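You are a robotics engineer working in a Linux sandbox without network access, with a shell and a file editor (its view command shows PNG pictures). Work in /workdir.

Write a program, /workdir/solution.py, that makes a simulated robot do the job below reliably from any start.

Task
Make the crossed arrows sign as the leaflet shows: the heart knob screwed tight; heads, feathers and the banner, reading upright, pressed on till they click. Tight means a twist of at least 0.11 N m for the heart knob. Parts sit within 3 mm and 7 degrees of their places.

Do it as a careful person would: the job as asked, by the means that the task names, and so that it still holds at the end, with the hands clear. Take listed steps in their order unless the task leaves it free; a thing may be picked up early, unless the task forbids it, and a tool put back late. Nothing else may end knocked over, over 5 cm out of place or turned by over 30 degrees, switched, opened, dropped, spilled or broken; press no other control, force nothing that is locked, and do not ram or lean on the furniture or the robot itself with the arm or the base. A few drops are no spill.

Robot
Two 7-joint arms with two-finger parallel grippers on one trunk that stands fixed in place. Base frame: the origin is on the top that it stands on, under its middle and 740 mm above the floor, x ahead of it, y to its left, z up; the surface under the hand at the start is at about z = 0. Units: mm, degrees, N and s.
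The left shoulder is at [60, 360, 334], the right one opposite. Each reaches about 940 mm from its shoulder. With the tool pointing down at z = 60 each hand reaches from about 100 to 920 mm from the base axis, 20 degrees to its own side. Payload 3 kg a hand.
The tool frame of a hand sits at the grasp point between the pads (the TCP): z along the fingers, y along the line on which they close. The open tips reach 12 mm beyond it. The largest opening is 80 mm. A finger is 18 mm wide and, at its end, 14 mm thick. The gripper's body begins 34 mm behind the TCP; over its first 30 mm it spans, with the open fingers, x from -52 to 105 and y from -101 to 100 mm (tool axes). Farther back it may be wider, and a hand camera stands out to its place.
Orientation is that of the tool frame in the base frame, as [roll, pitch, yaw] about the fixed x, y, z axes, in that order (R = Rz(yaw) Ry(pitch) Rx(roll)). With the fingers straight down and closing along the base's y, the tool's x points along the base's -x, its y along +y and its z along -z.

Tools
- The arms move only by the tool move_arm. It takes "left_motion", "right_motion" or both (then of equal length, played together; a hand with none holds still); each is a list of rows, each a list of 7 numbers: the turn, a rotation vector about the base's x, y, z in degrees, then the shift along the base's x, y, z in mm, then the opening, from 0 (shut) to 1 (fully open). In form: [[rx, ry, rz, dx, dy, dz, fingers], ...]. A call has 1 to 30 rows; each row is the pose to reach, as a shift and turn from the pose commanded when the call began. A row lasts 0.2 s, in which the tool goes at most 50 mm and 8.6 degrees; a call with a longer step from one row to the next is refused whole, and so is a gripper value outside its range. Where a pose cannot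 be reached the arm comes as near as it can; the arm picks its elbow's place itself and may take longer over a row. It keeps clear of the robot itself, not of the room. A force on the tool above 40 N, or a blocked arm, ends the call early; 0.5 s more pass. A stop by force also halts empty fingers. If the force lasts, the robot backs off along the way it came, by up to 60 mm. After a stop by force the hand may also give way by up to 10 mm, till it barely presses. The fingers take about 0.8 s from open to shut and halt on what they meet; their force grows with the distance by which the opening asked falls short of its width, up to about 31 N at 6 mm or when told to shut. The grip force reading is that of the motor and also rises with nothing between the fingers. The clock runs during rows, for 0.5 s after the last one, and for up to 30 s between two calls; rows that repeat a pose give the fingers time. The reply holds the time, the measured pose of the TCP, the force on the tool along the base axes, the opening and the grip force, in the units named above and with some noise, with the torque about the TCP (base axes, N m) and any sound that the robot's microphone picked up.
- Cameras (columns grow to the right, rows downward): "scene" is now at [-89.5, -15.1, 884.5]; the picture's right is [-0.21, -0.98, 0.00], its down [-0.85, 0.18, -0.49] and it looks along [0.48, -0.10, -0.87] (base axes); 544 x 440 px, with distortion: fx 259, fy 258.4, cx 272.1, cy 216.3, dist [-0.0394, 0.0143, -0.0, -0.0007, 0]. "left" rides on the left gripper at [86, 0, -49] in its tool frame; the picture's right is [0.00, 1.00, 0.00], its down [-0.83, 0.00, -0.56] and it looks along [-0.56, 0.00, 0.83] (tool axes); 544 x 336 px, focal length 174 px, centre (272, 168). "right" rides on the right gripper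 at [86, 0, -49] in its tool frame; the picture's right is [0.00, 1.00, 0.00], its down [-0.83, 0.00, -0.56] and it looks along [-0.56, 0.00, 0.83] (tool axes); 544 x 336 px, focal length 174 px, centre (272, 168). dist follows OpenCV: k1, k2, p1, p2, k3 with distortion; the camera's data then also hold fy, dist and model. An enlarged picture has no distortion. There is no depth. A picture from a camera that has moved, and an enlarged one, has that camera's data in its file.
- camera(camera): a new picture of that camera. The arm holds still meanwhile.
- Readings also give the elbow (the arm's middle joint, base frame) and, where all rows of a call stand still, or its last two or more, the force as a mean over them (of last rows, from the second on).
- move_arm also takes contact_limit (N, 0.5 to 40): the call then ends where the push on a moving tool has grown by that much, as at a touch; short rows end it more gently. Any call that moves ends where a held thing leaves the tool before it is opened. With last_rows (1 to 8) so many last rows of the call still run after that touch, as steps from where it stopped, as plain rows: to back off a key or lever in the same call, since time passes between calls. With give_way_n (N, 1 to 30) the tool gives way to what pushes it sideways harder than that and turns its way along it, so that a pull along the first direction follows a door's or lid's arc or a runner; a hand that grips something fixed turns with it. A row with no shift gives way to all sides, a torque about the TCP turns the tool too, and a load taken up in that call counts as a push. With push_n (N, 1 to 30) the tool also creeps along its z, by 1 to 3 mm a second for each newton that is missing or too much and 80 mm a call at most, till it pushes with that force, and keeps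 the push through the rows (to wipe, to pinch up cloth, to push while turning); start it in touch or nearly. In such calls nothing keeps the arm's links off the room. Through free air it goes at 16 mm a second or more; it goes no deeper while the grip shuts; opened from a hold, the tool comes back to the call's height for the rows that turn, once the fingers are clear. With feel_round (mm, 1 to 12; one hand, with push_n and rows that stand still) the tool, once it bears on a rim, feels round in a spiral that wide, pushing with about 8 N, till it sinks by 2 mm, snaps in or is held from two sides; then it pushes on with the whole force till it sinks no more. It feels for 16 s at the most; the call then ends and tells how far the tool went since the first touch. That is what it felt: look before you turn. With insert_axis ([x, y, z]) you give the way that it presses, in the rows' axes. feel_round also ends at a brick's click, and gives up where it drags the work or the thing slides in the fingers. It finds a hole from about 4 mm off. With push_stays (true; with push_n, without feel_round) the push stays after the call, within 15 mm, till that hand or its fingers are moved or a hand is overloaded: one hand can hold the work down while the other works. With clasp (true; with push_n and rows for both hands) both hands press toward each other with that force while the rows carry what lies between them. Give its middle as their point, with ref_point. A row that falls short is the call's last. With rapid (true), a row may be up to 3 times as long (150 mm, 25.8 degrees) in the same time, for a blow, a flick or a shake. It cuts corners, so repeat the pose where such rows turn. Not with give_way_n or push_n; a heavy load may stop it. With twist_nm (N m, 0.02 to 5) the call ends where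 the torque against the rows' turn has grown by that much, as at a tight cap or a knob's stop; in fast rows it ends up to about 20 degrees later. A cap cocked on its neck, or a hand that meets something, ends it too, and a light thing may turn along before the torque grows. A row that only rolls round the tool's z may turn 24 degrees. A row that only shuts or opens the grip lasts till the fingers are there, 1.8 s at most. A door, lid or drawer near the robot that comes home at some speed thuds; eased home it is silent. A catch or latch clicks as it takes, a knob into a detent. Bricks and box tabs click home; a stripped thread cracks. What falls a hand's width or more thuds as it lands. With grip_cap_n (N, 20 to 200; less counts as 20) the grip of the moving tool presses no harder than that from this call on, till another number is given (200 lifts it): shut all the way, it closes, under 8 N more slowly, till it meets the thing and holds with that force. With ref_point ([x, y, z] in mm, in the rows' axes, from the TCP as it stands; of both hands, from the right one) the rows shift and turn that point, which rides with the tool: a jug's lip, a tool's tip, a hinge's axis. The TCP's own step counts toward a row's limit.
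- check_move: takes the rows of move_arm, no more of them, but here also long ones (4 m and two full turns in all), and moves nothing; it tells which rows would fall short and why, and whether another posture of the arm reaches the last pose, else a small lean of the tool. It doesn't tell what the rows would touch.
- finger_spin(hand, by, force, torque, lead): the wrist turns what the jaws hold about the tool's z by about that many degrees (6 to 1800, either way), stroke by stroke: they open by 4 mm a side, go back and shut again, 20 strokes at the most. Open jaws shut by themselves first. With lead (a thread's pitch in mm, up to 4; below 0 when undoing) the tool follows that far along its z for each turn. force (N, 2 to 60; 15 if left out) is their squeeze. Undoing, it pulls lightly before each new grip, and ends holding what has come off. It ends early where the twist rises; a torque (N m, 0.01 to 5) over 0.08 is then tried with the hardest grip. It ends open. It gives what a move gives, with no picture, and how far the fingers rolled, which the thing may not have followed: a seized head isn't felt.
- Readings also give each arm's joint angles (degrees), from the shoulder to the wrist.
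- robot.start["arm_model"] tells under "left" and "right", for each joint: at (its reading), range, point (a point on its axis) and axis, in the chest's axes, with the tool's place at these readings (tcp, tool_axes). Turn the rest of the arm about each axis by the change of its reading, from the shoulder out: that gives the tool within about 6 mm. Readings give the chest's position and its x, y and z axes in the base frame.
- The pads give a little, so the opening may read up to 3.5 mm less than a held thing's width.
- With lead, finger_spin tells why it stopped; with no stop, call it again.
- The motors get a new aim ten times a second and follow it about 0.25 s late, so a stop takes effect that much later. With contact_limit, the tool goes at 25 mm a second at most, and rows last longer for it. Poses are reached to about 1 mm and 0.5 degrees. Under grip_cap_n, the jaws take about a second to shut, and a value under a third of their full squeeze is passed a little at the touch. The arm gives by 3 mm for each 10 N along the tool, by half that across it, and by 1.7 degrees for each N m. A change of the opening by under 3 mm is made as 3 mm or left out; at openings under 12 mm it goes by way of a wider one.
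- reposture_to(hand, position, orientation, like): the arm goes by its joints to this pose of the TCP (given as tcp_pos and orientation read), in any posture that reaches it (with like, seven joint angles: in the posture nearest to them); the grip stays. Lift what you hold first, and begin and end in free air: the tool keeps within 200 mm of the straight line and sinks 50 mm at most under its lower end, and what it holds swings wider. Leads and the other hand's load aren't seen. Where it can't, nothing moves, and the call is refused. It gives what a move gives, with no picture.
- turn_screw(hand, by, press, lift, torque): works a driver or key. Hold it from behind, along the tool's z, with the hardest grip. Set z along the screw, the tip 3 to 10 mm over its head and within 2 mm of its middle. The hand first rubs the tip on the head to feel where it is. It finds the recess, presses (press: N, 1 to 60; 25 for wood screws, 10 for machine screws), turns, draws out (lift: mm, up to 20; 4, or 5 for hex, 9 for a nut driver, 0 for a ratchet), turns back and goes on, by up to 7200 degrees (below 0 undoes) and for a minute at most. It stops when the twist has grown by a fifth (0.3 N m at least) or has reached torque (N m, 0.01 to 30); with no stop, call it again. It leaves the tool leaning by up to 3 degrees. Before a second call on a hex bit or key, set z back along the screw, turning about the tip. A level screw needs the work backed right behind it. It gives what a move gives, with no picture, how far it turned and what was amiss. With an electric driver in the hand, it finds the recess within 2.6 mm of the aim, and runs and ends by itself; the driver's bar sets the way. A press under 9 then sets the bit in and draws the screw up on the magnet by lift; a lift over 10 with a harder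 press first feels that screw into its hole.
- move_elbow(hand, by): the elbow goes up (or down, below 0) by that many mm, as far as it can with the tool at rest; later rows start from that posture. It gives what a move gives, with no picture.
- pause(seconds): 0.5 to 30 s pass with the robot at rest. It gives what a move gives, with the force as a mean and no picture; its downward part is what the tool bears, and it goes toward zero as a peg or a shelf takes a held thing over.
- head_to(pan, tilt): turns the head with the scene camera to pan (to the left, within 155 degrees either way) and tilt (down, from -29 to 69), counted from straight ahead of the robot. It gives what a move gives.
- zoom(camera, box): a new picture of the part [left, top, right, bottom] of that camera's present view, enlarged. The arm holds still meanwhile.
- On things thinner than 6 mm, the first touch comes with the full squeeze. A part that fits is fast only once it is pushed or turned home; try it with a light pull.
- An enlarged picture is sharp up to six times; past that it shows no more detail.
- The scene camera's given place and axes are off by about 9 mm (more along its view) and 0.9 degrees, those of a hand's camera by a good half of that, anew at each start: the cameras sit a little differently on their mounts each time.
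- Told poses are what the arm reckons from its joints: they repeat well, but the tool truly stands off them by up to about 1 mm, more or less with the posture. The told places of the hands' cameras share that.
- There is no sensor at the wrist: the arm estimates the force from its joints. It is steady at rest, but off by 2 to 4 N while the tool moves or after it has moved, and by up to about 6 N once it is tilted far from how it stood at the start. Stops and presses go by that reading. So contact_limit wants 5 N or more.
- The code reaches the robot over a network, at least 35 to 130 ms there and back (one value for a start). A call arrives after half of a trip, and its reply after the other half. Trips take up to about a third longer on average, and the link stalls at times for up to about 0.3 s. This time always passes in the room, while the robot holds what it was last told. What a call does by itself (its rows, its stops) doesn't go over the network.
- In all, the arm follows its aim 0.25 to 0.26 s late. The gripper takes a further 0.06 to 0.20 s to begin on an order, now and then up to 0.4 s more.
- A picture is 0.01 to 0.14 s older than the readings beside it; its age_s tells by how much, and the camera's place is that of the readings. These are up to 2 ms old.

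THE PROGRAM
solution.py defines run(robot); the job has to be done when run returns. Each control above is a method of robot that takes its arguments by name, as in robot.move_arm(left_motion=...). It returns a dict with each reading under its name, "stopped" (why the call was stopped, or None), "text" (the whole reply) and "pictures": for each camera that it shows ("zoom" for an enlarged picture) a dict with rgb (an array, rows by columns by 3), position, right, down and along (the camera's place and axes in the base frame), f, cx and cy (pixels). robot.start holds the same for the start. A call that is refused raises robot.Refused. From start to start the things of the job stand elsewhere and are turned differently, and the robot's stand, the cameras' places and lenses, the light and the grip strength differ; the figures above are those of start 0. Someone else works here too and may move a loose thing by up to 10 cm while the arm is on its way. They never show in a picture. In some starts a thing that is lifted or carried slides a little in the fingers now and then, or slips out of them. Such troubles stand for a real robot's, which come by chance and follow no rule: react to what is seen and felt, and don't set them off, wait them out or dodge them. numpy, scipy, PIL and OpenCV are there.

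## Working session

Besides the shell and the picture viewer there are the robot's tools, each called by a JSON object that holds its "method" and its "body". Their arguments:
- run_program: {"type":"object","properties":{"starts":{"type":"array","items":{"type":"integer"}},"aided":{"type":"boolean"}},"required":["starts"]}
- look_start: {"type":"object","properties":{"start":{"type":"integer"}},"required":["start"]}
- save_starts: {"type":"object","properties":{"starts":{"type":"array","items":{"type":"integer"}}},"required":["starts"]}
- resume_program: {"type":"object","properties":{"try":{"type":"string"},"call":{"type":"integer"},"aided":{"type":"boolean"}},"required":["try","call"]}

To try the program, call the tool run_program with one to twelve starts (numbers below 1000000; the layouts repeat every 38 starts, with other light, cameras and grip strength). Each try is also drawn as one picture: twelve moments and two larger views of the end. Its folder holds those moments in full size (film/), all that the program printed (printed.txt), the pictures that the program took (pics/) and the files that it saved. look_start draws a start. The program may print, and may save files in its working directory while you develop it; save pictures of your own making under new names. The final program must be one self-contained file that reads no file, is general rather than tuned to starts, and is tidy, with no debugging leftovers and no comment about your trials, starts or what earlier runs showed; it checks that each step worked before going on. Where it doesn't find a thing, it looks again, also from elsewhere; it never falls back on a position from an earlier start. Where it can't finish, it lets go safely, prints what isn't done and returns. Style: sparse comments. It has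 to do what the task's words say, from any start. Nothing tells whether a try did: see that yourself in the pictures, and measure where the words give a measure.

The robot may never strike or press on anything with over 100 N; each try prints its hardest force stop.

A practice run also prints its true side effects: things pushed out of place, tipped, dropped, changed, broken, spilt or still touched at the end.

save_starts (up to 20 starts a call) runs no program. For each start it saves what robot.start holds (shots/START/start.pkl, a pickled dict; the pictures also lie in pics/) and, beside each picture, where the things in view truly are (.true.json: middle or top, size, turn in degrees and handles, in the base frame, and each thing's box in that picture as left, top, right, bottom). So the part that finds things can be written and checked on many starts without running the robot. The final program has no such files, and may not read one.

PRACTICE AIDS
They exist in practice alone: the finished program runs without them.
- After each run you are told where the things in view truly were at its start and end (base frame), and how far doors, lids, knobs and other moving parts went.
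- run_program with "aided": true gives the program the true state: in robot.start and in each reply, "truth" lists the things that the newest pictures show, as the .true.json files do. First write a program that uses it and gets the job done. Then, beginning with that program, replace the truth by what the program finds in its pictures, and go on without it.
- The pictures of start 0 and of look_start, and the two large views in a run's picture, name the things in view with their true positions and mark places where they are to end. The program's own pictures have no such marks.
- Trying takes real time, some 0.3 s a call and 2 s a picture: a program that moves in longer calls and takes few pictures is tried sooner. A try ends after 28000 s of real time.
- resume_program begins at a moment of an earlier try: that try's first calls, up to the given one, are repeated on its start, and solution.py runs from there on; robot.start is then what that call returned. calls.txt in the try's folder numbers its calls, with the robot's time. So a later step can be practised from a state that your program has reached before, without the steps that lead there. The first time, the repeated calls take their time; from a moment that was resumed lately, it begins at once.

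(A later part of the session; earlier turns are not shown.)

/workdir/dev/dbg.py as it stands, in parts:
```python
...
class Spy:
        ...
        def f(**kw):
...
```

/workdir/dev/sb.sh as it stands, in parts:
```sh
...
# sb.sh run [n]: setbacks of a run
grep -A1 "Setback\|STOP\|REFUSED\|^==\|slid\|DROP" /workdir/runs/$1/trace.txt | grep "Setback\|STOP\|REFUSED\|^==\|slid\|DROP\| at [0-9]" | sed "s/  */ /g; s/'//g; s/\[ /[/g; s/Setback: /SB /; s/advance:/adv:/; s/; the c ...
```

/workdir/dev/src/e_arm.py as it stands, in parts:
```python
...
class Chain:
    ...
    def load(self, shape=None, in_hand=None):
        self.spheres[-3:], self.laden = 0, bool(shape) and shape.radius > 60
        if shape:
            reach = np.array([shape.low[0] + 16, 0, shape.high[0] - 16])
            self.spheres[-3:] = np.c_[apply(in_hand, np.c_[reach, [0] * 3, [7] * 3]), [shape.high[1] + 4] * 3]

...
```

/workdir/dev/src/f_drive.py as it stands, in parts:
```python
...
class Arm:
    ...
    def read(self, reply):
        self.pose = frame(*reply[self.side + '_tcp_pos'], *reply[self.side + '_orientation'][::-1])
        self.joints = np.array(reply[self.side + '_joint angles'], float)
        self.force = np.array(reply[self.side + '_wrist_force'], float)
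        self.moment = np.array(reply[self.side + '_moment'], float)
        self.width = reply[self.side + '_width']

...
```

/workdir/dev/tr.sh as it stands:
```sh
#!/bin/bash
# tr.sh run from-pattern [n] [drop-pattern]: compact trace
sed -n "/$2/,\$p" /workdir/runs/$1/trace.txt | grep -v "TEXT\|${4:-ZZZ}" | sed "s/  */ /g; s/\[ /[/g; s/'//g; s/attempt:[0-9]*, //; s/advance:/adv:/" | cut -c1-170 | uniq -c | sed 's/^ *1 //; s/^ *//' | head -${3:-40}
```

{"method": "run_program", "body": {"starts": [1066,1067,1068,1071,1073,1075,1077,1082,1086,1092,1098,1100]}}

```text
start 1066: the program ran to its end; ended at 840 s after 674 calls; force stops 1, the hardest at 40 N; side effects: none; picture: runs/051_start1066/film.png
truly, at the start (base frame, mm): round sign middle [342.0, -309.0, 21.0], turned -92.0 degrees; white arrow shaft middle [399.0, -66.0, 12.0], turned 92.0 degrees; brown arrow shaft middle [454.0, -575.0, 12.0], turned -62.0 degrees; white arrow head middle [266.0, -504.0, 5.0], turned -66.0 degrees; white arrow feather middle [328.0, 24.0, 5.0], turned 30.0 degrees; brown arrow head middle [107.0, -207.0, 5.0], turned -142.0 degrees; brown arrow feather middle [313.0, -719.0, 5.0], turned -170.0 degrees; heart knob middle [163.0, -485.0, 13.0], turned -158.0 degrees; word banner middle [232.0, -618.0, 5.0], turned 138.0 degrees; leaflet middle [628.0, -318.0, 133.0], turned -90.0 degrees; red short wedge block middle [421.0, 133.0, 9.0], turned -3.0 degrees
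truly, at the end (base frame, mm): round sign middle [346.0, -311.0, 21.0], turned -92.0 degrees; white arrow shaft middle [345.0, -311.0, 29.0], turned -47.0 degrees; brown arrow shaft middle [346.0, -312.0, 29.0], turned 43.0 degrees; white arrow head middle [410.0, -381.0, 37.0], turned -47.0 degrees; white arrow feather middle [288.0, -249.0, 37.0], turned -47.0 degrees; brown arrow head middle [416.0, -247.0, 37.0], turned 43.0 degrees; brown arrow feather middle [283.0, -369.0, 37.0], turned 42.0 degrees; heart knob middle [344.0, -311.0, 45.0], turned -89.0 degrees; word banner middle [254.0, -308.0, 23.0], turned -92.0 degrees; quilt frame middle [358.0, 455.0, 18.0], turned -90.0 degrees; leaflet middle [632.0, 455.0, 133.0], turned -90.0 degrees; white square block middle [428.0, 277.0, 9.0], turned -176.0 degrees; pink long wedge block middle [428.0, 631.0, 9.0], turned 177.0 degrees; teal wide slant block middle [283.0, 277.0, 9.0], turned -176.0 degrees
truly, parts that move: light switch rocker turns from -7 (shut) to 7 (open) degrees: 7 at the start, 7 to 7 on the way, 7 at the end
The sign is finished. setbacks 1 calls 674 cpu 142

start 1067: the program ran to its end; ended at 859 s after 696 calls; force stops 0; side effects: none; picture: runs/051_start1067/film.png
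truly, at the start (base frame, mm): round sign middle [381.0, -510.0, 21.0], turned -85.0 degrees; white arrow shaft middle [358.0, -322.0, 12.0], turned -15.0 degrees; brown arrow shaft middle [88.0, -645.0, 12.0], turned -111.0 degrees; white arrow head middle [142.0, -459.0, 5.0], turned 42.0 degrees; white arrow feather middle [310.0, -202.0, 5.0], turned 146.0 degrees; brown arrow head middle [154.0, -264.0, 5.0], turned -112.0 degrees; brown arrow feather middle [189.0, -806.0, 5.0], turned -54.0 degrees; heart knob middle [378.0, -777.0, 13.0], turned 139.0 degrees; word banner middle [250.0, -712.0, 5.0], turned -179.0 degrees; red short wedge block middle [422.0, -67.0, 9.0], turned -3.0 degrees; pink long wedge block middle [428.0, 6.0, 9.0], turned 4.0 degrees; white square block middle [428.0, 77.0, 9.0], turned -176.0 degrees; leaflet middle [632.0, 255.0, 133.0], turned -90.0 degrees; pink slim slant block middle [283.0, -69.0, 9.0], turned 4.0 degrees; red square block middle [283.0, 4.0, 9.0], turned -178.0 degrees; teal wide slant block middle [283.0, 77.0, 9.0], turned -176.0 degrees
truly, at the end (base frame, mm): round sign middle [383.0, -509.0, 21.0], turned -84.0 degrees; white arrow shaft middle [383.0, -509.0, 29.0], turned -40.0 degrees; brown arrow shaft middle [383.0, -509.0, 29.0], turned 50.0 degrees; white arrow head middle [456.0, -570.0, 37.0], turned -40.0 degrees; white arrow feather middle [318.0, -454.0, 37.0], turned -40.0 degrees; brown arrow head middle [444.0, -435.0, 37.0], turned 50.0 degrees; brown arrow feather middle [329.0, -574.0, 37.0], turned 50.0 degrees; heart knob middle [382.0, -509.0, 45.0], turned -81.0 degrees; word banner middle [292.0, -518.0, 23.0], turned -85.0 degrees; pink long wedge block middle [428.0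, 431.0, 9.0], turned 177.0 degrees; pink slim slant block middle [428.0, 506.0, 9.0], turned 177.0 degrees; red short wedge block middle [276.0, 504.0, 9.0], turned -178.0 degrees; teal wide slant block middle [428.0, 579.0, 9.0], turned 2.0 degrees; quilt frame middle [358.0, 255.0, 18.0], turned -90.0 degrees; leaflet middle [632.0, 255.0, 133.0], turned -90.0 degrees
truly, parts that move: light switch rocker turns from -7 (shut) to 7 (open) degrees: 7 at the start, 7 to 7 on the way, 7 at the end
The sign is finished. setbacks 1 calls 696 cpu 124

start 1068: the program ran to its end; ended at 779 s after 629 calls; force stops 0; side effects: none; picture: runs/051_start1068/film.png
truly, at the start (base frame, mm): round sign middle [325.0, -47.0, 21.0], turned -88.0 degrees; white arrow shaft middle [443.0, 200.0, 12.0], turned -82.0 degrees; brown arrow shaft middle [305.0, -251.0, 12.0], turned -11.0 degrees; white arrow head middle [376.0, -393.0, 5.0], turned -11.0 degrees; white arrow feather middle [274.0, 244.0, 5.0], turned -147.0 degrees; brown arrow head middle [135.0, 64.0, 5.0], turned 24.0 degrees; brown arrow feather middle [251.0, -455.0, 5.0], turned 175.0 degrees; heart knob middle [185.0, -368.0, 13.0], turned -63.0 degrees; word banner middle [492.0, -398.0, 5.0], turned -21.0 degrees; leaflet middle [582.0, -65.0, 133.0], turned -90.0 degrees; light switch rocker middle [684.0, -500.0, 453.0], turned to 7.0 degrees (shut -7.0, open 7.0)
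truly, at the end (base frame, mm): round sign middle [316.0, -43.0, 21.0], turned -90.0 degrees; white arrow shaft middle [317.0, -43.0, 29.0], turned -45.0 degrees; brown arrow shaft middle [317.0, -43.0, 29.0], turned 45.0 degrees; white arrow head middle [385.0, -110.0, 37.0], turned -45.0 degrees; white arrow feather middle [256.0, 17.0, 37.0], turned -45.0 degrees; brown arrow head middle [384.0, 25.0, 37.0], turned 45.0 degrees; brown arrow feather middle [257.0, -103.0, 37.0], turned 46.0 degrees; heart knob middle [315.0, -43.0, 45.0], turned -87.0 degrees; word banner middle [224.0, -43.0, 23.0], turned -89.0 degrees; pink long wedge block middle [378.0, 456.0, 9.0], turned 4.0 degrees; red short wedge block middle [371.0, 383.0, 9.0], turned -3.0 degrees; white square block middle [378.0, 527.0, 9.0], turned -176.0 degrees; red square block middle [233.0, 454.0, 9.0], turned -178.0 degrees; pink slim slant block middle [233.0, 381.0, 9.0], turned 4.0 degrees; teal wide slant block middle [233.0, 527.0, 9.0], turned -176.0 degrees
truly, parts that move: light switch rocker turns from -7 (shut) to 7 (open) degrees: 7 at the start, 7 to 7 on the way, 7 at the end
The sign is finished. setbacks 1 calls 629 cpu 135

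start 1071: the program ran to its end; ended at 824 s after 630 calls; force stops 0; side effects: none; picture: runs/051_start1071/film.png
truly, at the start (base frame, mm): round sign middle [325.0, -470.0, 21.0], turned -90.0 degrees; white arrow shaft middle [320.0, -297.0, 12.0], turned 0.0 degrees; brown arrow shaft middle [338.0, -642.0, 12.0], turned 10.0 degrees; white arrow head middle [188.0, -674.0, 5.0], turned 4.0 degrees; white arrow feather middle [392.0, -199.0, 5.0], turned -37.0 degrees; brown arrow head middle [228.0, -224.0, 5.0], turned 171.0 degrees; brown arrow feather middle [357.0, -842.0, 5.0], turned 15.0 degrees; heart knob middle [433.0, -752.0, 13.0], turned -164.0 degrees; word banner middle [88.0, -758.0, 5.0], turned -153.0 degrees; red short wedge block middle [372.0, -17.0, 9.0], turned -3.0 degrees; pink long wedge block middle [378.0, 56.0, 9.0], turned 4.0 degrees; white square block middle [378.0, 127.0, 9.0], turned -176.0 degrees; leaflet middle [582.0, 305.0, 133.0], turned -90.0 degrees
truly, at the end (base frame, mm): round sign middle [327.0, -473.0, 21.0], turned -90.0 degrees; white arrow shaft middle [327.0, -473.0, 29.0], turned -45.0 degrees; brown arrow shaft middle [327.0, -472.0, 29.0], turned 45.0 degrees; white arrow head middle [394.0, -541.0, 37.0], turned -45.0 degrees; white arrow feather middle [267.0, -413.0, 37.0], turned -45.0 degrees; brown arrow head middle [395.0, -405.0, 37.0], turned 45.0 degrees; brown arrow feather middle [267.0, -532.0, 37.0], turned 45.0 degrees; heart knob middle [325.0, -473.0, 45.0], turned -88.0 degrees; word banner middle [235.0, -472.0, 23.0], turned -90.0 degrees; pink long wedge block middle [378.0, 481.0, 9.0], turned 177.0 degrees; leaflet middle [582.0, 305.0, 133.0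], turned -90.0 degrees; pink slim slant block middle [378.0, 556.0, 9.0], turned 177.0 degrees; quilt frame middle [308.0, 305.0, 18.0], turned -90.0 degrees; teal wide slant block middle [378.0, 629.0, 9.0], turned 2.0 degrees; red short wedge block middle [226.0, 554.0, 9.0], turned -178.0 degrees; light switch rocker middle [684.0, -900.0, 453.0], turned to 7.0 degrees (shut -7.0, open 7.0)
truly, parts that move: light switch rocker turns from -7 (shut) to 7 (open) degrees: 7 at the start, 7 to 7 on the way, 7 at the end
The sign is finished. setbacks 0 calls 630 cpu 96

start 1073: the program ran to its end; ended at 791 s after 641 calls; force stops 1, the hardest at 51 N; side effects: none; picture: runs/051_start1073/film.png
truly, at the start (base frame, mm): round sign middle [254.0, 21.0, 21.0], turned -92.0 degrees; white arrow shaft middle [271.0, 176.0, 12.0], turned -179.0 degrees; brown arrow shaft middle [305.0, -195.0, 12.0], turned -12.0 degrees; white arrow head middle [395.0, -312.0, 5.0], turned -1.0 degrees; white arrow feather middle [433.0, 201.0, 5.0], turned 80.0 degrees; brown arrow head middle [286.0, 265.0, 5.0], turned -79.0 degrees; brown arrow feather middle [461.0, 47.0, 5.0], turned -34.0 degrees; heart knob middle [491.0, -324.0, 13.0], turned -140.0 degrees; word banner middle [430.0, -52.0, 5.0], turned 129.0 degrees; leaflet middle [627.0, -25.0, 133.0], turned -92.0 degrees; red short wedge block middle [422.0, 433.0, 9.0], turned -3.0 degrees
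truly, at the end (base frame, mm): round sign middle [252.0, 22.0, 21.0], turned -92.0 degrees; white arrow shaft middle [252.0, 22.0, 29.0], turned -47.0 degrees; brown arrow shaft middle [252.0, 22.0, 29.0], turned 43.0 degrees; white arrow head middle [317.0, -47.0, 37.0], turned -47.0 degrees; white arrow feather middle [193.0, 84.0, 37.0], turned -47.0 degrees; brown arrow head middle [322.0, 88.0, 37.0], turned 43.0 degrees; brown arrow feather middle [190.0, -36.0, 37.0], turned 43.0 degrees; heart knob middle [250.0, 22.0, 45.0], turned -92.0 degrees; word banner middle [160.0, 25.0, 23.0], turned -92.0 degrees; red short wedge block middle [422.0, 433.0, 9.0], turned -3.0 degrees; pink long wedge block middle [428.0, 506.0, 9.0], turned 4.0 degrees; pink slim slant block middle [283.0, 431.0, 9.0], turned 4.0 degrees; red square block middle [283.0, 504.0, 9.0], turned -178.0 degrees; white square block middle [428.0, 577.0, 9.0], turned -176.0 degrees; teal wide slant block middle [283.0, 577.0, 9.0], turned -176.0 degrees
truly, parts that move: light switch rocker turns from -7 (shut) to 7 (open) degrees: 7 at the start, 7 to 7 on the way, 7 at the end
The sign is finished. setbacks 0 calls 641 cpu 87

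start 1075: the program ran to its end; ended at 1219 s after 880 calls; force stops 1, the hardest at 40 N; side effects: ca knob is still touched; picture: runs/051_start1075/film.png
truly, at the start (base frame, mm): round sign middle [339.0, -441.0, 21.0], turned -87.0 degrees; white arrow shaft middle [438.0, -181.0, 12.0], turned -95.0 degrees; brown arrow shaft middle [281.0, -634.0, 12.0], turned 24.0 degrees; white arrow head middle [420.0, -745.0, 5.0], turned 146.0 degrees; white arrow feather middle [100.0, -176.0, 5.0], turned -175.0 degrees; brown arrow head middle [278.0, -123.0, 5.0], turned -45.0 degrees; brown arrow feather middle [521.0, -767.0, 5.0], turned -167.0 degrees; word banner middle [475.0, -646.0, 5.0], turned 64.0 degrees; leaflet middle [607.0, -287.0, 133.0], turned -87.0 degrees; red short wedge block middle [422.0, 33.0, 9.0], turned -3.0 degrees; pink long wedge block middle [428.0, 106.0, 9.0], turned 4.0 degrees; white square block middle [428.0, 177.0, 9.0], turned -176.0 degrees; pink slim slant block middle [283.0, 31.0, 9.0], turned 4.0 degrees; red square block middle [283.0, 104.0, 9.0], turned -178.0 degrees
truly, at the end (base frame, mm): round sign middle [265.0, -835.0, 290.0], turned -37.0 degrees; white arrow shaft middle [265.0, -836.0, 299.0], turned 8.0 degrees; brown arrow shaft middle [265.0, -836.0, 299.0], turned 98.0 degrees; white arrow head middle [360.0, -823.0, 306.0], turned 8.0 degrees; white arrow feather middle [100.0, -176.0, 5.0], turned -175.0 degrees; brown arrow head middle [251.0, -743.0, 318.0], turned 98.0 degrees; brown arrow feather middle [521.0, -767.0, 5.0], turned -167.0 degrees; heart knob middle [265.0, -840.0, 314.0], turned -20.0 degrees; word banner middle [475.0, -646.0, 5.0], turned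 64.0 degrees; quilt frame middle [358.0, 355.0, 18.0], turned -90.0 degrees; pink long wedge block middle [428.0, 531.0, 9.0], turned 177.0 degrees; leaflet middle [632.0, 355.0, 133.0], turned -90.0 degrees; pink slim slant block middle [428.0, 606.0, 9.0], turned 177.0 degrees; red short wedge block middle [276.0, 604.0, 9.0], turned -178.0 degrees
truly, parts that move: light switch rocker turns from -7 (shut) to 7 (open) degrees: 7 at the start, 7 to 7 on the way, 7 at the end
Not done: white feather, brown feather, banner. setbacks 13 calls 880 cpu 150

start 1077: the program ran to its end; ended at 1235 s after 830 calls; force stops 0; side effects: none; picture: runs/051_start1077/film.png
truly, at the start (base frame, mm): round sign middle [360.0, 11.0, 21.0], turned 3.0 degrees; white arrow shaft middle [411.0, 220.0, 12.0], turned 11.0 degrees; brown arrow shaft middle [361.0, -223.0, 12.0], turned 151.0 degrees; white arrow head middle [177.0, 34.0, 5.0], turned 169.0 degrees; white arrow feather middle [111.0, 158.0, 5.0], turned -116.0 degrees; brown arrow head middle [179.0, 286.0, 5.0], turned -70.0 degrees; brown arrow feather middle [344.0, -356.0, 5.0], turned 145.0 degrees; heart knob middle [150.0, -103.0, 13.0], turned -51.0 degrees; word banner middle [467.0, -351.0, 5.0], turned -62.0 degrees; leaflet middle [632.0, -15.0, 133.0], turned -90.0 degrees; light switch rocker middle [734.0, -450.0, 453.0], turned to 7.0 degrees (shut -7.0, open 7.0)
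truly, at the end (base frame, mm): round sign middle [359.0, 8.0, 21.0], turned 0.0 degrees; white arrow shaft middle [358.0, 7.0, 30.0], turned 45.0 degrees; brown arrow shaft middle [358.0, 7.0, 29.0], turned 135.0 degrees; white arrow head middle [426.0, 75.0, 37.0], turned 44.0 degrees; white arrow feather middle [298.0, -52.0, 37.0], turned 45.0 degrees; brown arrow head middle [291.0, 75.0, 37.0], turned 135.0 degrees; brown arrow feather middle [418.0, -53.0, 37.0], turned 134.0 degrees; heart knob middle [359.0, 6.0, 45.0], turned 4.0 degrees; word banner middle [358.0, -84.0, 23.0], turned 1.0 degrees; red short wedge block middle [421.0, 433.0, 9.0], turned -3.0 degrees; pink long wedge block middle [428.0, 506.0, 9.0], turned 4.0 degrees; pink slim slant block middle [283.0, 431.0, 9.0], turned 4.0 degrees; red square block middle [283.0, 504.0, 9.0], turned -178.0 degrees; white square block middle [428.0, 577.0, 9.0], turned -176.0 degrees; teal wide slant block middle [283.0, 577.0, 9.0], turned -176.0 degrees
truly, parts that move: light switch rocker turns from -7 (shut) to 7 (open) degrees: 7 at the start, 7 to 7 on the way, 7 at the end
The sign is finished. setbacks 4 calls 830 cpu 432

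start 1082: the program ran to its end; ended at 868 s after 717 calls; force stops 0; side effects: none; picture: runs/051_start1082/film.png
truly, at the start (base frame, mm): round sign middle [263.0, -32.0, 21.0], turned 78.0 degrees; white arrow shaft middle [496.0, 30.0, 12.0], turned -91.0 degrees; brown arrow shaft middle [461.0, -248.0, 12.0], turned -102.0 degrees; white arrow head middle [164.0, -231.0, 5.0], turned -157.0 degrees; white arrow feather middle [257.0, 204.0, 5.0], turned -178.0 degrees; brown arrow head middle [427.0, 276.0, 5.0], turned 90.0 degrees; brown arrow feather middle [265.0, -312.0, 5.0], turned -140.0 degrees; heart knob middle [306.0, -398.0, 13.0], turned 175.0 degrees; word banner middle [348.0, -247.0, 5.0], turned -98.0 degrees; leaflet middle [632.0, -15.0, 133.0], turned -90.0 degrees
truly, at the end (base frame, mm): round sign middle [264.0, -32.0, 21.0], turned 54.0 degrees; white arrow shaft middle [263.0, -32.0, 29.0], turned 99.0 degrees; brown arrow shaft middle [263.0, -32.0, 29.0], turned -171.0 degrees; white arrow head middle [249.0, 63.0, 37.0], turned 99.0 degrees; white arrow feather middle [277.0, -116.0, 37.0], turned 99.0 degrees; brown arrow head middle [169.0, -46.0, 37.0], turned -172.0 degrees; brown arrow feather middle [347.0, -19.0, 37.0], turned -171.0 degrees; heart knob middle [264.0, -33.0, 45.0], turned 34.0 degrees; word banner middle [338.0, -86.0, 23.0], turned 54.0 degrees; red short wedge block middle [421.0, 433.0, 9.0], turned -3.0 degrees; pink long wedge block middle [428.0, 506.0, 9.0], turned 4.0 degrees; pink slim slant block middle [283.0, 431.0, 9.0], turned 4.0 degrees; red square block middle [283.0, 504.0, 9.0], turned -178.0 degrees; white square block middle [428.0, 577.0,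 9.0], turned -176.0 degrees; teal wide slant block middle [283.0, 577.0, 9.0], turned -176.0 degrees
truly, parts that move: light switch rocker turns from -7 (shut) to 7 (open) degrees: 7 at the start, 7 to 7 on the way, 7 at the end
The sign is finished. setbacks 1 calls 717 cpu 112

start 1086: the program ran to its end; ended at 843 s after 708 calls; force stops 0; side effects: none; picture: runs/051_start1086/film.png
truly, at the start (base frame, mm): round sign middle [385.0, 15.0, 21.0], turned 89.0 degrees; white arrow shaft middle [412.0, 180.0, 12.0], turned 8.0 degrees; brown arrow shaft middle [276.0, -191.0, 12.0], turned 166.0 degrees; white arrow head middle [180.0, -33.0, 5.0], turned 150.0 degrees; white arrow feather middle [455.0, 309.0, 5.0], turned 145.0 degrees; brown arrow head middle [347.0, 275.0, 5.0], turned 25.0 degrees; brown arrow feather middle [461.0, -303.0, 5.0], turned 146.0 degrees; heart knob middle [263.0, -351.0, 13.0], turned -93.0 degrees; word banner middle [370.0, -382.0, 5.0], turned -179.0 degrees; leaflet middle [627.0, -8.0, 133.0], turned -89.0 degrees; light switch rocker middle [734.0, -450.0, 453.0], turned to 7.0 degrees (shut -7.0, open 7.0); red short wedge block middle [421.0, 433.0, 9.0], turned -3.0 degrees
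truly, at the end (base frame, mm): round sign middle [384.0, 15.0, 21.0], turned 90.0 degrees; white arrow shaft middle [384.0, 15.0, 30.0], turned 135.0 degrees; brown arrow shaft middle [384.0, 15.0, 29.0], turned -135.0 degrees; white arrow head middle [317.0, 83.0, 37.0], turned 135.0 degrees; white arrow feather middle [444.0, -45.0, 37.0], turned 135.0 degrees; brown arrow head middle [317.0, -52.0, 37.0], turned -135.0 degrees; brown arrow feather middle [445.0, 75.0, 37.0], turned -135.0 degrees; heart knob middle [386.0, 15.0, 45.0], turned 86.0 degrees; word banner middle [476.0, 15.0, 23.0], turned 90.0 degrees; red short wedge block middle [421.0, 433.0, 9.0], turned -3.0 degrees; pink long wedge block middle [428.0, 506.0, 9.0], turned 4.0 degrees; pink slim slant block middle [283.0, 431.0, 9.0], turned 4.0 degrees; red square block middle [283.0, 504.0, 9.0], turned -178.0 degrees; white square block middle [428.0, 577.0, 9.0], turned -176.0 degrees; teal wide slant block middle [283.0, 577.0, 9.0], turned -176.0 degrees
truly, parts that move: light switch rocker turns from -7 (shut) to 7 (open) degrees: 7 at the start, 7 to 7 on the way, 7 at the end
The sign is finished. setbacks 2 calls 708 cpu 107

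start 1092: the program ran to its end; ended at 1358 s after 962 calls; force stops 1, the hardest at 49 N; side effects: ca knob is still touched; picture: runs/051_start1092/film.png
truly, at the start (base frame, mm): round sign middle [330.0, -417.0, 21.0], turned -8.0 degrees; white arrow shaft middle [248.0, -234.0, 12.0], turned 3.0 degrees; brown arrow shaft middle [390.0, -609.0, 12.0], turned 2.0 degrees; white arrow head middle [381.0, -809.0, 5.0], turned -21.0 degrees; white arrow feather middle [412.0, -187.0, 5.0], turned -13.0 degrees; brown arrow head middle [254.0, -69.0, 5.0], turned -124.0 degrees; word banner middle [401.0, -687.0, 5.0], turned -25.0 degrees; leaflet middle [614.0, -414.0, 133.0], turned -90.0 degrees; red short wedge block middle [422.0, 33.0, 9.0], turned -3.0 degrees; pink long wedge block middle [428.0, 106.0, 9.0], turned 4.0 degrees; white square block middle [428.0, 177.0, 9.0], turned -176.0 degrees; pink slim slant block middle [283.0, 31.0, 9.0], turned 4.0 degrees; red square block middle [283.0, 104.0, 9.0], turned -178.0 degrees; leaflet middle [632.0, 355.0, 133.0], turned -90.0 degrees
truly, at the end (base frame, mm): round sign middle [266.0, -840.0, 283.0], turned -114.0 degrees; white arrow shaft middle [267.0, -841.0, 292.0], turned -69.0 degrees; brown arrow shaft middle [267.0, -841.0, 292.0], turned 21.0 degrees; white arrow head middle [301.0, -930.0, 287.0], turned -69.0 degrees; white arrow feather middle [237.0, -763.0, 311.0], turned -70.0 degrees; brown arrow head middle [356.0, -808.0, 301.0], turned 22.0 degrees; heart knob middle [265.0, -842.0, 308.0], turned -114.0 degrees; word banner middle [401.0, -687.0, 5.0], turned -25.0 degrees; quilt frame middle [358.0, 355.0, 18.0], turned -90.0 degrees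; pink long wedge block middle [428.0, 531.0, 9.0], turned 177.0 degrees; leaflet middle [632.0, 355.0, 133.0], turned -90.0 degrees; pink slim slant block middle [428.0, 606.0, 9.0], turned 177.0 degrees; red short wedge block middle [276.0, 604.0, 9.0], turned -178.0 degrees
truly, parts that move: light switch rocker turns from -7 (shut) to 7 (open) degrees: 7 at the start, 7 to 7 on the way, 7 at the end
Not done: brown feather, banner. setbacks 12 calls 962 cpu 170

start 1098: the program ran to its end; ended at 1026 s after 794 calls; force stops 0; side effects: none; picture: runs/051_start1098/film.png
truly, at the start (base frame, mm): round sign middle [295.0, -353.0, 21.0], turned 139.0 degrees; white arrow shaft middle [282.0, -81.0, 12.0], turned 176.0 degrees; brown arrow shaft middle [506.0, -523.0, 12.0], turned 92.0 degrees; white arrow head middle [405.0, -588.0, 5.0], turned 84.0 degrees; white arrow feather middle [433.0, 3.0, 5.0], turned -117.0 degrees; brown arrow head middle [329.0, 34.0, 5.0], turned 97.0 degrees; heart knob middle [371.0, -677.0, 13.0], turned 173.0 degrees; word banner middle [600.0, -628.0, 5.0], turned -118.0 degrees; leaflet middle [632.0, -315.0, 133.0], turned -90.0 degrees; red short wedge block middle [421.0, 133.0, 9.0], turned -3.0 degrees; light switch rocker middle [734.0, -750.0, 453.0], turned to 7.0 degrees (shut -7.0, open 7.0); pink long wedge block middle [428.0, 206.0, 9.0], turned 4.0 degrees; pink slim slant block middle [283.0, 131.0, 9.0], turned 4.0 degrees
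truly, at the end (base frame, mm): round sign middle [295.0, -355.0, 21.0], turned 139.0 degrees; white arrow shaft middle [295.0, -355.0, 29.0], turned -176.0 degrees; brown arrow shaft middle [295.0, -355.0, 29.0], turned -85.0 degrees; white arrow head middle [200.0, -362.0, 37.0], turned -176.0 degrees; white arrow feather middle [380.0, -349.0, 37.0], turned -176.0 degrees; brown arrow head middle [302.0, -451.0, 37.0], turned -86.0 degrees; brown arrow feather middle [288.0, -271.0, 37.0], turned -85.0 degrees; heart knob middle [296.0, -354.0, 45.0], turned 142.0 degrees; word banner middle [355.0, -286.0, 23.0], turned 139.0 degrees; quilt frame middle [358.0, 455.0, 18.0], turned -90.0 degrees; leaflet middle [632.0, 455.0, 133.0], turned -90.0 degrees; white square block middle [428.0, 277.0, 9.0], turned -176.0 degrees; pink long wedge block middle [428.0, 631.0, 9.0], turned 177.0 degrees; teal wide slant block middle [283.0, 277.0, 9.0], turned -176.0 degrees
truly, parts that move: light switch rocker turns from -7 (shut) to 7 (open) degrees: 7 at the start, 7 to 7 on the way, 7 at the end
The sign is finished. setbacks 3 calls 794 cpu 202

start 1100: the program ran to its end; ended at 769 s after 608 calls; force stops 0; side effects: none; picture: runs/051_start1100/film.png
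truly, at the start (base frame, mm): round sign middle [202.0, 88.0, 21.0], turned -168.0 degrees; white arrow shaft middle [491.0, 331.0, 12.0], turned 7.0 degrees; brown arrow shaft middle [249.0, -422.0, 12.0], turned 172.0 degrees; white arrow head middle [225.0, -200.0, 5.0], turned -179.0 degrees; white arrow feather middle [317.0, 341.0, 5.0], turned 26.0 degrees; brown arrow head middle [426.0, 156.0, 5.0], turned 162.0 degrees; brown arrow feather middle [459.0, -202.0, 5.0], turned 60.0 degrees; heart knob middle [313.0, -347.0, 13.0], turned 9.0 degrees; word banner middle [181.0, -98.0, 5.0], turned 177.0 degrees; leaflet middle [632.0, -15.0, 133.0], turned -90.0 degrees; light switch rocker middle [734.0, -450.0, 453.0], turned to 7.0 degrees (shut -7.0, open 7.0); red short wedge block middle [421.0, 433.0, 9.0], turned -3.0 degrees
truly, at the end (base frame, mm): round sign middle [207.0, 89.0, 21.0], turned -169.0 degrees; white arrow shaft middle [206.0, 89.0, 29.0], turned -124.0 degrees; brown arrow shaft middle [206.0, 89.0, 29.0], turned -34.0 degrees; white arrow head middle [153.0, 9.0, 37.0], turned -124.0 degrees; white arrow feather middle [253.0, 160.0, 37.0], turned -124.0 degrees; brown arrow head middle [285.0, 36.0, 37.0], turned -34.0 degrees; brown arrow feather middle [135.0, 136.0, 37.0], turned -34.0 degrees; heart knob middle [206.0, 90.0, 45.0], turned -166.0 degrees; word banner middle [188.0, 179.0, 23.0], turned -168.0 degrees; red short wedge block middle [421.0, 433.0, 9.0], turned -3.0 degrees; pink long wedge block middle [428.0, 506.0, 9.0], turned 4.0 degrees; pink slim slant block middle [283.0, 431.0, 9.0], turned 4.0 degrees; red square block middle [283.0, 504.0, 9.0], turned -178.0 degrees; white square block middle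 [428.0, 577.0, 9.0], turned -176.0 degrees; teal wide slant block middle [283.0, 577.0, 9.0], turned -176.0 degrees
truly, parts that move: light switch rocker turns from -7 (shut) to 7 (open) degrees: 7 at the start, 7 to 7 on the way, 7 at the end
The sign is finished. setbacks 0 calls 608 cpu 120
```

```bash
cd /workdir/dev; for s in 1075 1092 1082; do echo "## $s"; grep -n "" ../runs/051_start$s/trace.txt | sed -n '/== white head/,$p' | grep "Setback\|STOP\|REFUSED\|==\|lifted\|turned\|on stud\| at [0-9]" | sed "s/  */ /g; s/'//g; s/attempt:[0-9]*, //; s/it found no way there; nothing moved//" | cut -c1-170 | head -24; done
```

```text
## 1075
96:== white head call 351
100: STOP 367 move_arm stopped in row 7 (right hand): the held thing left the tool; the commanded pose is now the measured one
101:Setback: the right hand did not arrive (stopped in row 7 (right hand): the held thing left the tool; the commanded pose is now the measured one).
102: at 367 [advance:2143, lift:1723, go:900]
122:== brown head call 425
141:== white feather call 469
143: on stud [-0.7 0.4 31. -0.2 -0. 3.9] 0.96
144: lifted [-1.5 -1.6 -4.2] 5.700000000000003 42.4 6
145: STOP 497 move_arm stopped in row 1 (right hand): the force on the tool passed its limit at 40 N (the readings are from after the stop); the commanded pose is now the
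146: turned -150 -150 False [ 0. -0. 0. 0. 0. 0.] knob was 3.9
147:Setback: the sign is nowhere to be seen.
148: at 540 [advance:2116, turn_sign:1974, search:1407]
149:Setback: the sign is nowhere to be seen.
150: at 571 [advance:2106, search:1407]
151:Setback: the sign is nowhere to be seen.
152: at 602 [advance:2106, search:1407]
153:Setback: the sign is nowhere to be seen.
154: at 633 [advance:2106, search:1407]
155:Setback: the sign is nowhere to be seen.
156: at 664 [advance:2106, search:1407]
157:Setback: the sign is nowhere to be seen.
158: at 695 [advance:2106, search:1407]
159:Setback: the sign is nowhere to be seen.
160: at 726 [advance:2106, search:1407]
## 1092
93:== white head call 317
112:== brown head call 362
114: on stud [ 0.4 -0.1 30.7 0. 0.1 4. ] 0.96
115: lifted [ 0.1 -0.2 -4.5] 6.399999999999999 42.3 3
117: turned -60 -60 True [ 0. -0. 0. 0. 0. -0.2] knob was 4.0
137:== white feather call 457
139: on stud [-0.9 0.6 30.6 -0.2 -0. 4.4] 0.99
140: lifted [-0.1 -0.1 -5.8] 6.3999999999999915 42.3 4
142: turned -90 -90 True [0.3 0.5 0. 0. 0. 0. ] knob was 4.4
161:== brown feather call 543
163: on stud [-0.6 -0.2 31.2 -0.1 0.1 4.7] 1.0
164: lifted [-2.1 0.5 -4.9] 6.199999999999996 42.6 4
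165: STOP 569 move_arm stopped in row 1 (right hand): the force on the tool passed its limit at 49 N (the readings are from after the stop); the commanded pose is now the
167: turned -90 -90 False [ 0. 0. 0. 0. 0. -0.] knob was 4.7
168:Setback: the sign is nowhere to be seen.
169: at 613 [advance:2116, turn_sign:1974, search:1407]
170:Setback: the sign is nowhere to be seen.
171: at 646 [advance:2106, search:1407]
172:Setback: the sign is nowhere to be seen.
173: at 679 [advance:2106, search:1407]
174:Setback: the sign is nowhere to be seen.
175: at 712 [advance:2106, search:1407]
176:Setback: the sign is nowhere to be seen.
177: at 745 [advance:2106, search:1407]
## 1082
120:== white head call 403
124: REFUSED 427 reposture_to [ 113. -141. 81.] [ 85. 19. -2. 142. -11. 10. 27.] 
125: REFUSED 428 reposture_to [ 113. -141. 81.] [ 92. 19. -8. 142. -3. 10. 20.] 
126: REFUSED 429 reposture_to [ 113. -141. 81.] [101. 19. -15. 142. 8. 10. 12.] 
145:== brown head call 484
164:== white feather call 526
168: STOP 543 move_arm stopped in row 5 (right hand): the held thing left the tool; the commanded pose is now the measured one
169:Setback: the right hand did not arrive (stopped in row 5 (right hand): the held thing left the tool; the commanded pose is now the measured one).
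170: at 543 [advance:2143, lift:1723, go:900]
190:== brown feather call 617
210:== banner call 665
```

```bash
cd /workdir/dev; cat cl.py | head -20; python3 cl.py 051_start1075 490 501; python3 cl.py 051_start1092 564 572; echo; grep "  turn \|track\|twist\|on stud\|turned\|review heart" ../runs/051_start1082/trace.txt | tail -9 | sed 's/  */ /g' | cut -c1-150
```

```text
import sys, pickle, numpy as np
np.set_printoptions(precision=1, suppress=True, linewidth=220)
L=pickle.load(open(f'/workdir/runs/{sys.argv[1]}/log.pkl','rb'))
a,b=int(sys.argv[2]),int(sys.argv[3]); side=sys.argv[4] if len(sys.argv)>4 else None
for i in range(a,min(b+1,len(L))):
    n,kw,r=L[i]
    if isinstance(r,str): print(i,n,'REFUSED',r[:80]); continue
    if n in('camera','zoom','check_move'): print(i,n,kw.get('camera',''),r['text'][:200].replace('\n',' | ') if n=='check_move' else ''); continue
    s=side or kw.get('hand') or ('left' if 'left_motion' in kw else 'right')
    m=kw.get(s+'_motion'); o={k:v for k,v in kw.items() if k in('push_n','contact_limit','twist_nm')}
    f=lambda v:' '.join('%.1f'%x for x in v); g=lambda v:' '.join('%.0f'%x for x in v)
    print(i,n[:4],s[0],'t%.0f'%r['time_s'],len(m) if m else '',o or '','|',f(r[s+'_tcp_pos']),'|',g(r[s+'_orientation']),'| q',g(r[s+'_joint angles']),'| F',g(r[s+'_wrist_force']),'w%.1f'%r[s+'_width'],(r['stopped'] or '')[:50],r.get('heard',''))
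490 repo r t638   | 335.3 -447.0 64.1 | 180 0 172 | q 84 36 -77 166 83 35 -64 | F -1 -2 -5 w42.4  
491 repo r t639   | 332.6 -446.0 64.4 | -180 0 142 | q 85 36 -78 167 83 35 -34 | F 0 -1 -6 w42.4  
492 repo r t641   | 331.4 -444.3 64.7 | -180 0 112 | q 86 35 -78 167 83 35 -4 | F 0 -2 -4 w42.4  
493 repo r t642   | 330.4 -441.6 63.7 | 180 0 82 | q 86 36 -78 167 84 36 26 | F -2 -2 -4 w42.4  
494 repo r t643   | 330.4 -441.4 62.5 | 180 -0 82 | q 85 36 -77 167 84 35 26 | F -2 -1 -4 w42.4  
495 repo r t644   | 330.6 -441.3 60.1 | 180 -0 82 | q 84 34 -76 167 84 33 26 | F 0 -1 -4 w42.4  
496 repo r t645   | 330.0 -441.1 58.5 | 180 0 82 | q 83 34 -75 167 85 33 25 | F -0 -1 -1 w42.4  
497 move r t646 2  | 330.1 -441.2 58.1 | 180 0 82 | q 83 34 -75 167 85 32 25 | F -0 -1 1 w62.9 stopped in row 1 (right hand): the force on the to 
498 repo r t647   | 330.8 -441.0 61.7 | -180 0 82 | q 85 35 -77 167 84 34 26 | F 0 -1 -5 w42.4  
499 repo r t648   | 330.5 -441.1 73.4 | -180 0 82 | q 90 37 -82 168 82 37 29 | F -0 0 -6 w42.4  
500 repo r t649   | 330.3 -441.2 78.8 | -180 0 82 | q 93 38 -85 169 81 38 29 | F -1 -0 -4 w42.4  
501 repo r t650   | 330.4 -441.3 78.9 | -180 0 82 | q 93 38 -85 169 81 38 29 | F -1 -0 -4 w42.4  
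564 repo r t733   | 328.6 -420.6 63.9 | -180 0 -170 | q 92 35 -79 168 85 34 -78 | F 1 1 -4 w42.6  
565 repo r t734   | 325.9 -419.7 64.3 | -180 0 160 | q 92 35 -79 169 85 34 -48 | F -2 0 -5 w42.6  
566 repo r t735   | 325.4 -420.4 62.7 | -180 0 160 | q 91 33 -78 169 84 33 -48 | F -1 0 -4 w42.6  
567 repo r t736   | 325.3 -420.1 60.2 | -180 0 160 | q 90 34 -77 168 86 33 -49 | F -1 1 -5 w42.6  
568 repo r t737   | 325.2 -420.1 58.7 | -180 0 160 | q 89 33 -76 168 86 32 -49 | F -2 0 -4 w42.6  
569 move r t738 2  | 325.6 -420.1 58.2 | 180 -0 160 | q 89 33 -76 168 86 32 -49 | F -2 1 1 w63.5 stopped in row 1 (right hand): the force on the to 
570 repo r t739   | 325.8 -420.1 62.3 | 180 -0 160 | q 91 33 -78 169 84 32 -48 | F -0 -1 -4 w42.6  
571 repo r t740   | 325.7 -419.8 73.3 | -180 -0 160 | q 97 38 -83 170 83 38 -46 | F -1 -0 -4 w42.6  
572 repo r t741   | 325.0 -419.9 79.3 | 180 -0 160 | q 100 40 -86 170 82 40 -45 | F 1 -0 -4 w42.6  

 turn 1 [-6. -8.] [ 2. -2.5 7.1] [ 91. 35. -41. 128. -136. -32. 118.]
 track [ 0.8 -0.3 44.7] along -0.0
 turn 6 [ -9. -12. -8. -9. -14. -8. -12.] [-4.1 -2.9 6.6] [ 85. 34. -35. 125. -142. -31. 77.]
 track [ 0.5 0.5 -179.9] along 0.1
 turn 7 [-12. -21. -20. -6. -8. -25. -23. 35.] [-0.9 -3. 7.5] [ 83. 34. -33. 125. -144. -31. 34.]
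 twist [34. 68. 84.] [-1.9 0.8 11.1] 42.8
 track [ -0.6 0.2 -25.2] along 23.2
 on stud [ -0.3 0.3 31.1 -0.3 0.3 -19.3] 0.98
 review heart knob [ 0.2 -0. -6.6 0.2 -0.9 -48.7] 0.97
```

```bash
cd /workdir/dev; ./tr.sh 051_start1082 "== heart" 42 "fit \|REFUSED" | cut -c1-125 | sed -n '2,42p'; grep -h "STOP.*force on the tool" ../runs/05[01]*/trace.txt | cut -c1-100; python3 - <<'P'
import pickle
L=pickle.load(open('/workdir/runs/051_start1075/log.pkl','rb')); print(L[497][1]); print(L[497][2]['text'][:700])
P
```

```text
saw sign [258. -31. -2.7 0.5 -0.6 78.3] 0.78 0.93 
saw sign [264.2 -36.4 -2.7 0.3 0.7 78.4] 0.78 0.86 
saw sign [265.8 -27.9 -3.6 -0.5 -0.1 78.5] 0.79 0.9 
mount right [1.9 -0.9 -3.6 -0.3 0.6 0.1] 0.49
saw heart knob [306.4 -399.7 0. 0. 0. 175.6] 0.98 0.98 
saw heart knob [305.6 -400. 0. 0. 0. 175.7] 1.0 0.99 
grip heart knob right 14 42.5 [0.2 0. 0.3 0.1 0.2 -0.1] [0.1 1.7 -1.8] [-5. 20. -18. 155. -133. -9. -200.]
held [-0.6 1.1 -0.7 -0.1 -0. 0.5] 0.96
off [-0.8 2. 18.6 0. 0.2 0.8]
held [-0.7 1.1 -0.4 0.2 0. 0.4] 0.97
off [0.6 0.1 -0.2 -0.1 -0.1 -0.2]
short -0.09 [-1. 0.7 -4.5] [-0.2 -0.1 0.6 0.1 0.2 0.3] 125.7
track [-1. 0.3 28.7] along -0.0
turn 4 [7. -12. -9. -1. -7.] [-1.6 2.1 5.8] [85. 33. -36. 126. -143. -31. 78.]
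track [0.5 0.6 -89.6] along 0.1
knob [-0. 0.1 2.6 -0. 0. 0.5] 1.0
turn 7 [-5. -15. -10. -20. -12. 10. -17. -19.] [-0.4 1.1 7.6] [86. 32. -36. 128. -142. -30. 78.]
track [1. 1. -1.] along 0.0
turn 1 [-18. -4.] [3.7 0.2 6.2] [91. 35. -41. 128. -136. -32. 117.]
track [1.1 0. -45.1] along -0.0
knob [-1.3 0.5 1.7 0. 0. -0.1] 1.0
turn 5 [-13. -11. -14. -20. -16. -2.] [-0.9 4.3 6.5] [86. 32. -36. 128. -141. -30. 76.]
track [0.9 1. 90.3] along 0.1
turn 1 [-1. -2.] [3. 0.6 5.1] [91. 35. -41. 128. -136. -32. 117.]
track [1.2 -0.1 44.9] along 0.0
knob [-0.1 1.2 0.9 0. -0. 1.2] 0.96
turn 6 [-22. -8. 3. -20. -12. -27. -17.] [-5.4 -0.8 5.6] [83. 33. -34. 125. -144. -31. 78.]
track [0.6 1.2 -179.7] along -0.0
knob [0.6 0.3 0.3 -0. -0. 0.3] 0.97
turn 7 [-4. -6. -8. -7. -24. -4. -2. -18.] [-2.7 -0.8 8.6] [85. 34. -35. 126. -142. -31. 77.]
track [-0. 0.6 -89.9] along 0.0
knob [-0. 0.4 -0.4 -0. 0. 0.6] 0.98
turn 7 [-4. -11. -17. -9. -8. -13. -8. -21.] [3.7 0.2 5.5] [86. 33. -35. 127. -142. -31. 79.]
track [0.2 0.4 -0.9] along 0.0
knob [-0.2 0.3 -1.2 0. -0. 0. ] 0.98
turn 6 [-8. -17. -10. -13. -7. -25. -3.] [-0.1 0.5 8.3] [86. 32. -35. 127. -142. -30. 78.]
track [0.5 0.3 90.1] along -0.0
turn 1 [-6. -8.] [2. -2.5 7.1] [91. 35. -41. 128. -136. -32. 118.]
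track [0.8 -0.3 44.7] along -0.0
knob [0.6 0.7 -2.2 0. -0. 1.2] 0.94
turn 6 [-9. -12. -8. -9. -14. -8. -12.] [-4.1 -2.9 6.6] [85. 34. -35. 125. -142. -31. 77.]
   STOP 453 move_arm stopped in row 7 (left hand): the force on the tool passed its limit at 44 N (t
   STOP 420 move_arm stopped in row 10 (right hand): the force on the tool passed its limit at 50 N 
   STOP 630 move_arm stopped in row 7 (right hand): the force on the tool passed its limit at 40 N (
   STOP 403 move_arm stopped in row 6 (left hand): the force on the tool passed its limit at 51 N (t
   STOP 497 move_arm stopped in row 1 (right hand): the force on the tool passed its limit at 40 N (
   STOP 569 move_arm stopped in row 1 (right hand): the force on the tool passed its limit at 49 N (
{'right_motion': [[1.744724644813528e-14, 2.4874282855597483e-15, 4.714776223710269e-16, 0.0, 0.0, 0.0, 0.7925000000000076], [1.744724644813528e-14, 2.4874282855597483e-15, 4.714776223710269e-16, 0.0, 0.0, 0.0, 0.7925000000000076]]}
time_s: 645.9
left_tcp_pos: [380.0, 450.3, 400.1]
left_orientation: [179.8, 0.1, -179.9]
left_wrist_force: [0.6, 2.3, 0.2]
left_mean force: [0.58, 2.32, 0.27]
left_moment: [-0.17, 0.06, -0.11]
left_width: 79.9
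left_finger_force: 0.1
left_joint angles: [-1.0, -42.6, -11.7, 146.3, -8.3, 75.8, -7.5]
left_elbow: [-94.9, 374.0, 620.9]
right_tcp_pos: [330.1, -441.2, 58.1]
right_orientation: [179.8, 0.2, 81.8]
right_wrist_force: [-0.5, -0.8, 1.4]
right_mean force: [-0.4, -0.58, 0.55]
right_moment: [0.32, 0.09, 0.01]
right_width: 62.9
right_finger_force: 0.0
right_joint angles: [83.1, 34.0, -74.8, 166.8, 85.2, 32.5, 25.3]
right_elbow: [162.0, -176.0, 584.1]
right joints allow a turn about the tool's
```

```bash
cd /workdir; cat > dev/t96.py <<'P'
import glob,re,os,pickle,numpy as np
rows=[]
for d in sorted(glob.glob('/workdir/runs/0[45]*')):
    k=int(os.path.basename(d)[:3])
    if k not in (42,48,50,51): continue
    T=[re.sub(r' +',' ',l.strip()) for l in open(d+'/trace.txt')]
    num=lambda l:[float(x) for x in re.findall(r'-?\d+\.?\d*',l.split('[')[1].split(']')[0])]
    a=next(i for i,l in enumerate(T) if l.startswith('== heart')); c0=int(T[a].split()[-1])
    stud=next((l for l in T[a:] if l.startswith('on stud')),None); tr=next((l for l in T[a:] if l.startswith('track')),None)
    if not stud: continue
    L=pickle.load(open(d+'/log.pkl','rb'))
    # the first camera call that is followed by repostures at knob height
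    for i in range(c0,len(L)-3):
        if L[i][0]=='camera' and L[i+1][0]=='reposture_to' and not isinstance(L[i+1][2],str) and 55<L[i+1][1]['position'][2]<66: break
    s=L[i+1][1]['hand']; f=lambda j:'%.1f/%.0f/%.0f'%(L[j][2][s+'_tcp_pos'][2],L[j][2][s+'_wrist_force'][2],(L[j][2][s+'_orientation'][2]-L[i][2][s+'_orientation'][2]+180)%360-180) if not isinstance(L[j][2],str) else 'X'
    rows.append((num(stud)[5],os.path.basename(d).replace('_start',':'),num(tr),[f(j) for j in range(i,i+4)]))
for r in sorted(rows): print(r[0],r[1],*r[2],*r[3])
P
python3 dev/t96.py
```

```text
Traceback (most recent call last):
  File "/workdir/dev/t96.py", line 16, in <module>
    rows.append((num(stud)[5],os.path.basename(d).replace('_start',':'),num(tr),[f(j) for j in range(i,i+4)]))
                                                                                 ~^^^
  File "/workdir/dev/t96.py", line 15, in <lambda>
    s=L[i+1][1]['hand']; f=lambda j:'%.1f/%.0f/%.0f'%(L[j][2][s+'_tcp_pos'][2],L[j][2][s+'_wrist_force'][2],(L[j][2][s+'_orientation'][2]-L[i][2][s+'_orientation'][2]+180)%360-180) if not isinstance(L[j][2],str) else 'X'
                                                      ~~~~~~~^^^^^^^^^^^^^^
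KeyError: 'left_tcp_pos'
```

```bash
cd /workdir; python3 - <<'P'
s=open('dev/t96.py').read()
s=s.replace("s=L[i+1][1]['hand'];","s=L[i+1][1]['hand']; p=next(j for j in range(i,0,-1) if isinstance(L[j][2],dict) and s+'_tcp_pos' in L[j][2]); L[i]=L[p];")
open('dev/t96.py','w').write(s)
P
python3 dev/t96.py
```

```text
-19.3 051:1082 -1.0 0.3 28.7 63.8/-4/0 63.9/7/0 63.7/7/-24 63.7/7/-29
-5.4 048:1043 0.3 0.4 28.7 64.1/-2/0 64.0/8/0 64.0/7/-24 64.0/7/-30
-4.5 051:1086 -0.3 0.2 28.8 63.6/-3/0 63.6/7/0 63.3/7/-25 63.3/8/-30
-4.3 050:1094 0.0 -0.7 29.2 64.0/-5/0 63.7/14/0 63.6/10/-26 63.6/10/-31
-0.9 050:1065 0.4 -0.1 29.0 63.4/-0/0 63.3/8/0 63.1/7/-25 63.2/7/-30
-0.0 050:1069 -0.0 -0.7 28.7 64.8/-1/0 63.8/3/0 64.0/7/-24 64.0/6/-29
-0.0 051:1073 0.3 0.1 29.2 64.5/0/0 64.5/9/0 64.3/8/-25 64.3/8/-30
0.2 050:1097 -0.8 -0.2 28.8 64.6/4/0 64.6/10/-0 64.4/10/-25 64.4/10/-30
0.6 050:1088 0.0 -0.7 29.2 62.9/2/0 62.9/9/0 62.9/10/-25 62.9/9/-30
0.7 050:1090 0.1 0.8 28.9 64.8/1/0 64.8/11/-0 64.7/11/-25 64.7/11/-30
0.8 042:279 0.9 -0.4 29.4 63.8/4/0 63.8/11/0 63.5/9/-25 63.5/12/-30
1.5 042:82 -0.3 0.1 29.2 67.4/2/0 67.4/9/0 67.1/7/-25 67.1/8/-30
1.6 050:1072 0.2 -0.6 28.8 64.5/-1/0 64.4/9/-0 64.3/9/-25 64.3/10/-30
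1.8 042:59 -0.2 -0.0 29.0 63.9/-1/0 63.9/7/0 63.5/9/-25 63.5/7/-30
1.9 050:1091 0.3 -0.3 29.2 63.9/0/0 62.6/8/-0 62.7/13/-25 62.7/14/-30
2.3 050:1096 -1.2 0.1 28.8 63.7/-1/0 63.7/8/0 63.6/8/-24 63.6/10/-30
2.3 051:1098 0.0 -0.9 28.3 63.9/1/0 63.6/18/0 63.6/21/-24 63.6/22/-29
2.5 051:1071 -0.8 -0.1 28.9 64.7/1/0 64.6/12/0 64.7/12/-25 64.7/12/-30
2.5 051:1100 -0.4 -0.0 29.1 64.3/-2/0 64.2/12/-0 64.4/13/-25 64.4/12/-30
2.9 050:1089 0.4 0.5 29.2 64.6/2/0 64.6/9/-0 64.3/7/-25 64.3/8/-30
2.9 050:1093 -0.3 -0.4 29.2 64.1/0/0 64.1/10/0 64.2/10/-25 64.2/10/-30
2.9 051:1066 0.9 -0.7 28.9 62.6/1/0 62.6/13/0 62.5/10/-25 62.5/10/-30
2.9 051:1067 -0.9 0.5 29.3 64.6/4/0 64.5/10/0 64.5/8/-26 64.5/8/-31
3.2 051:1068 0.1 0.7 29.0 64.4/2/0 64.4/9/0 64.3/11/-25 64.3/9/-30
3.3 050:1074 -1.3 0.4 29.1 63.9/1/0 64.0/8/0 64.1/10/-25 64.1/8/-30
3.7 051:1077 0.5 -0.2 29.0 64.1/0/0 64.0/10/0 64.0/9/-25 63.9/7/-30
3.8 051:1075 -0.8 0.2 29.3 63.9/2/0 63.9/15/0 63.8/12/-26 63.8/12/-30
4.2 051:1092 0.3 -0.0 29.2 64.6/1/0 64.6/12/0 64.4/14/-25 64.4/14/-30
4.9 042:76 0.2 -0.4 29.1 67.2/0/0 66.1/5/0 66.0/8/-25 66.0/7/-30
```

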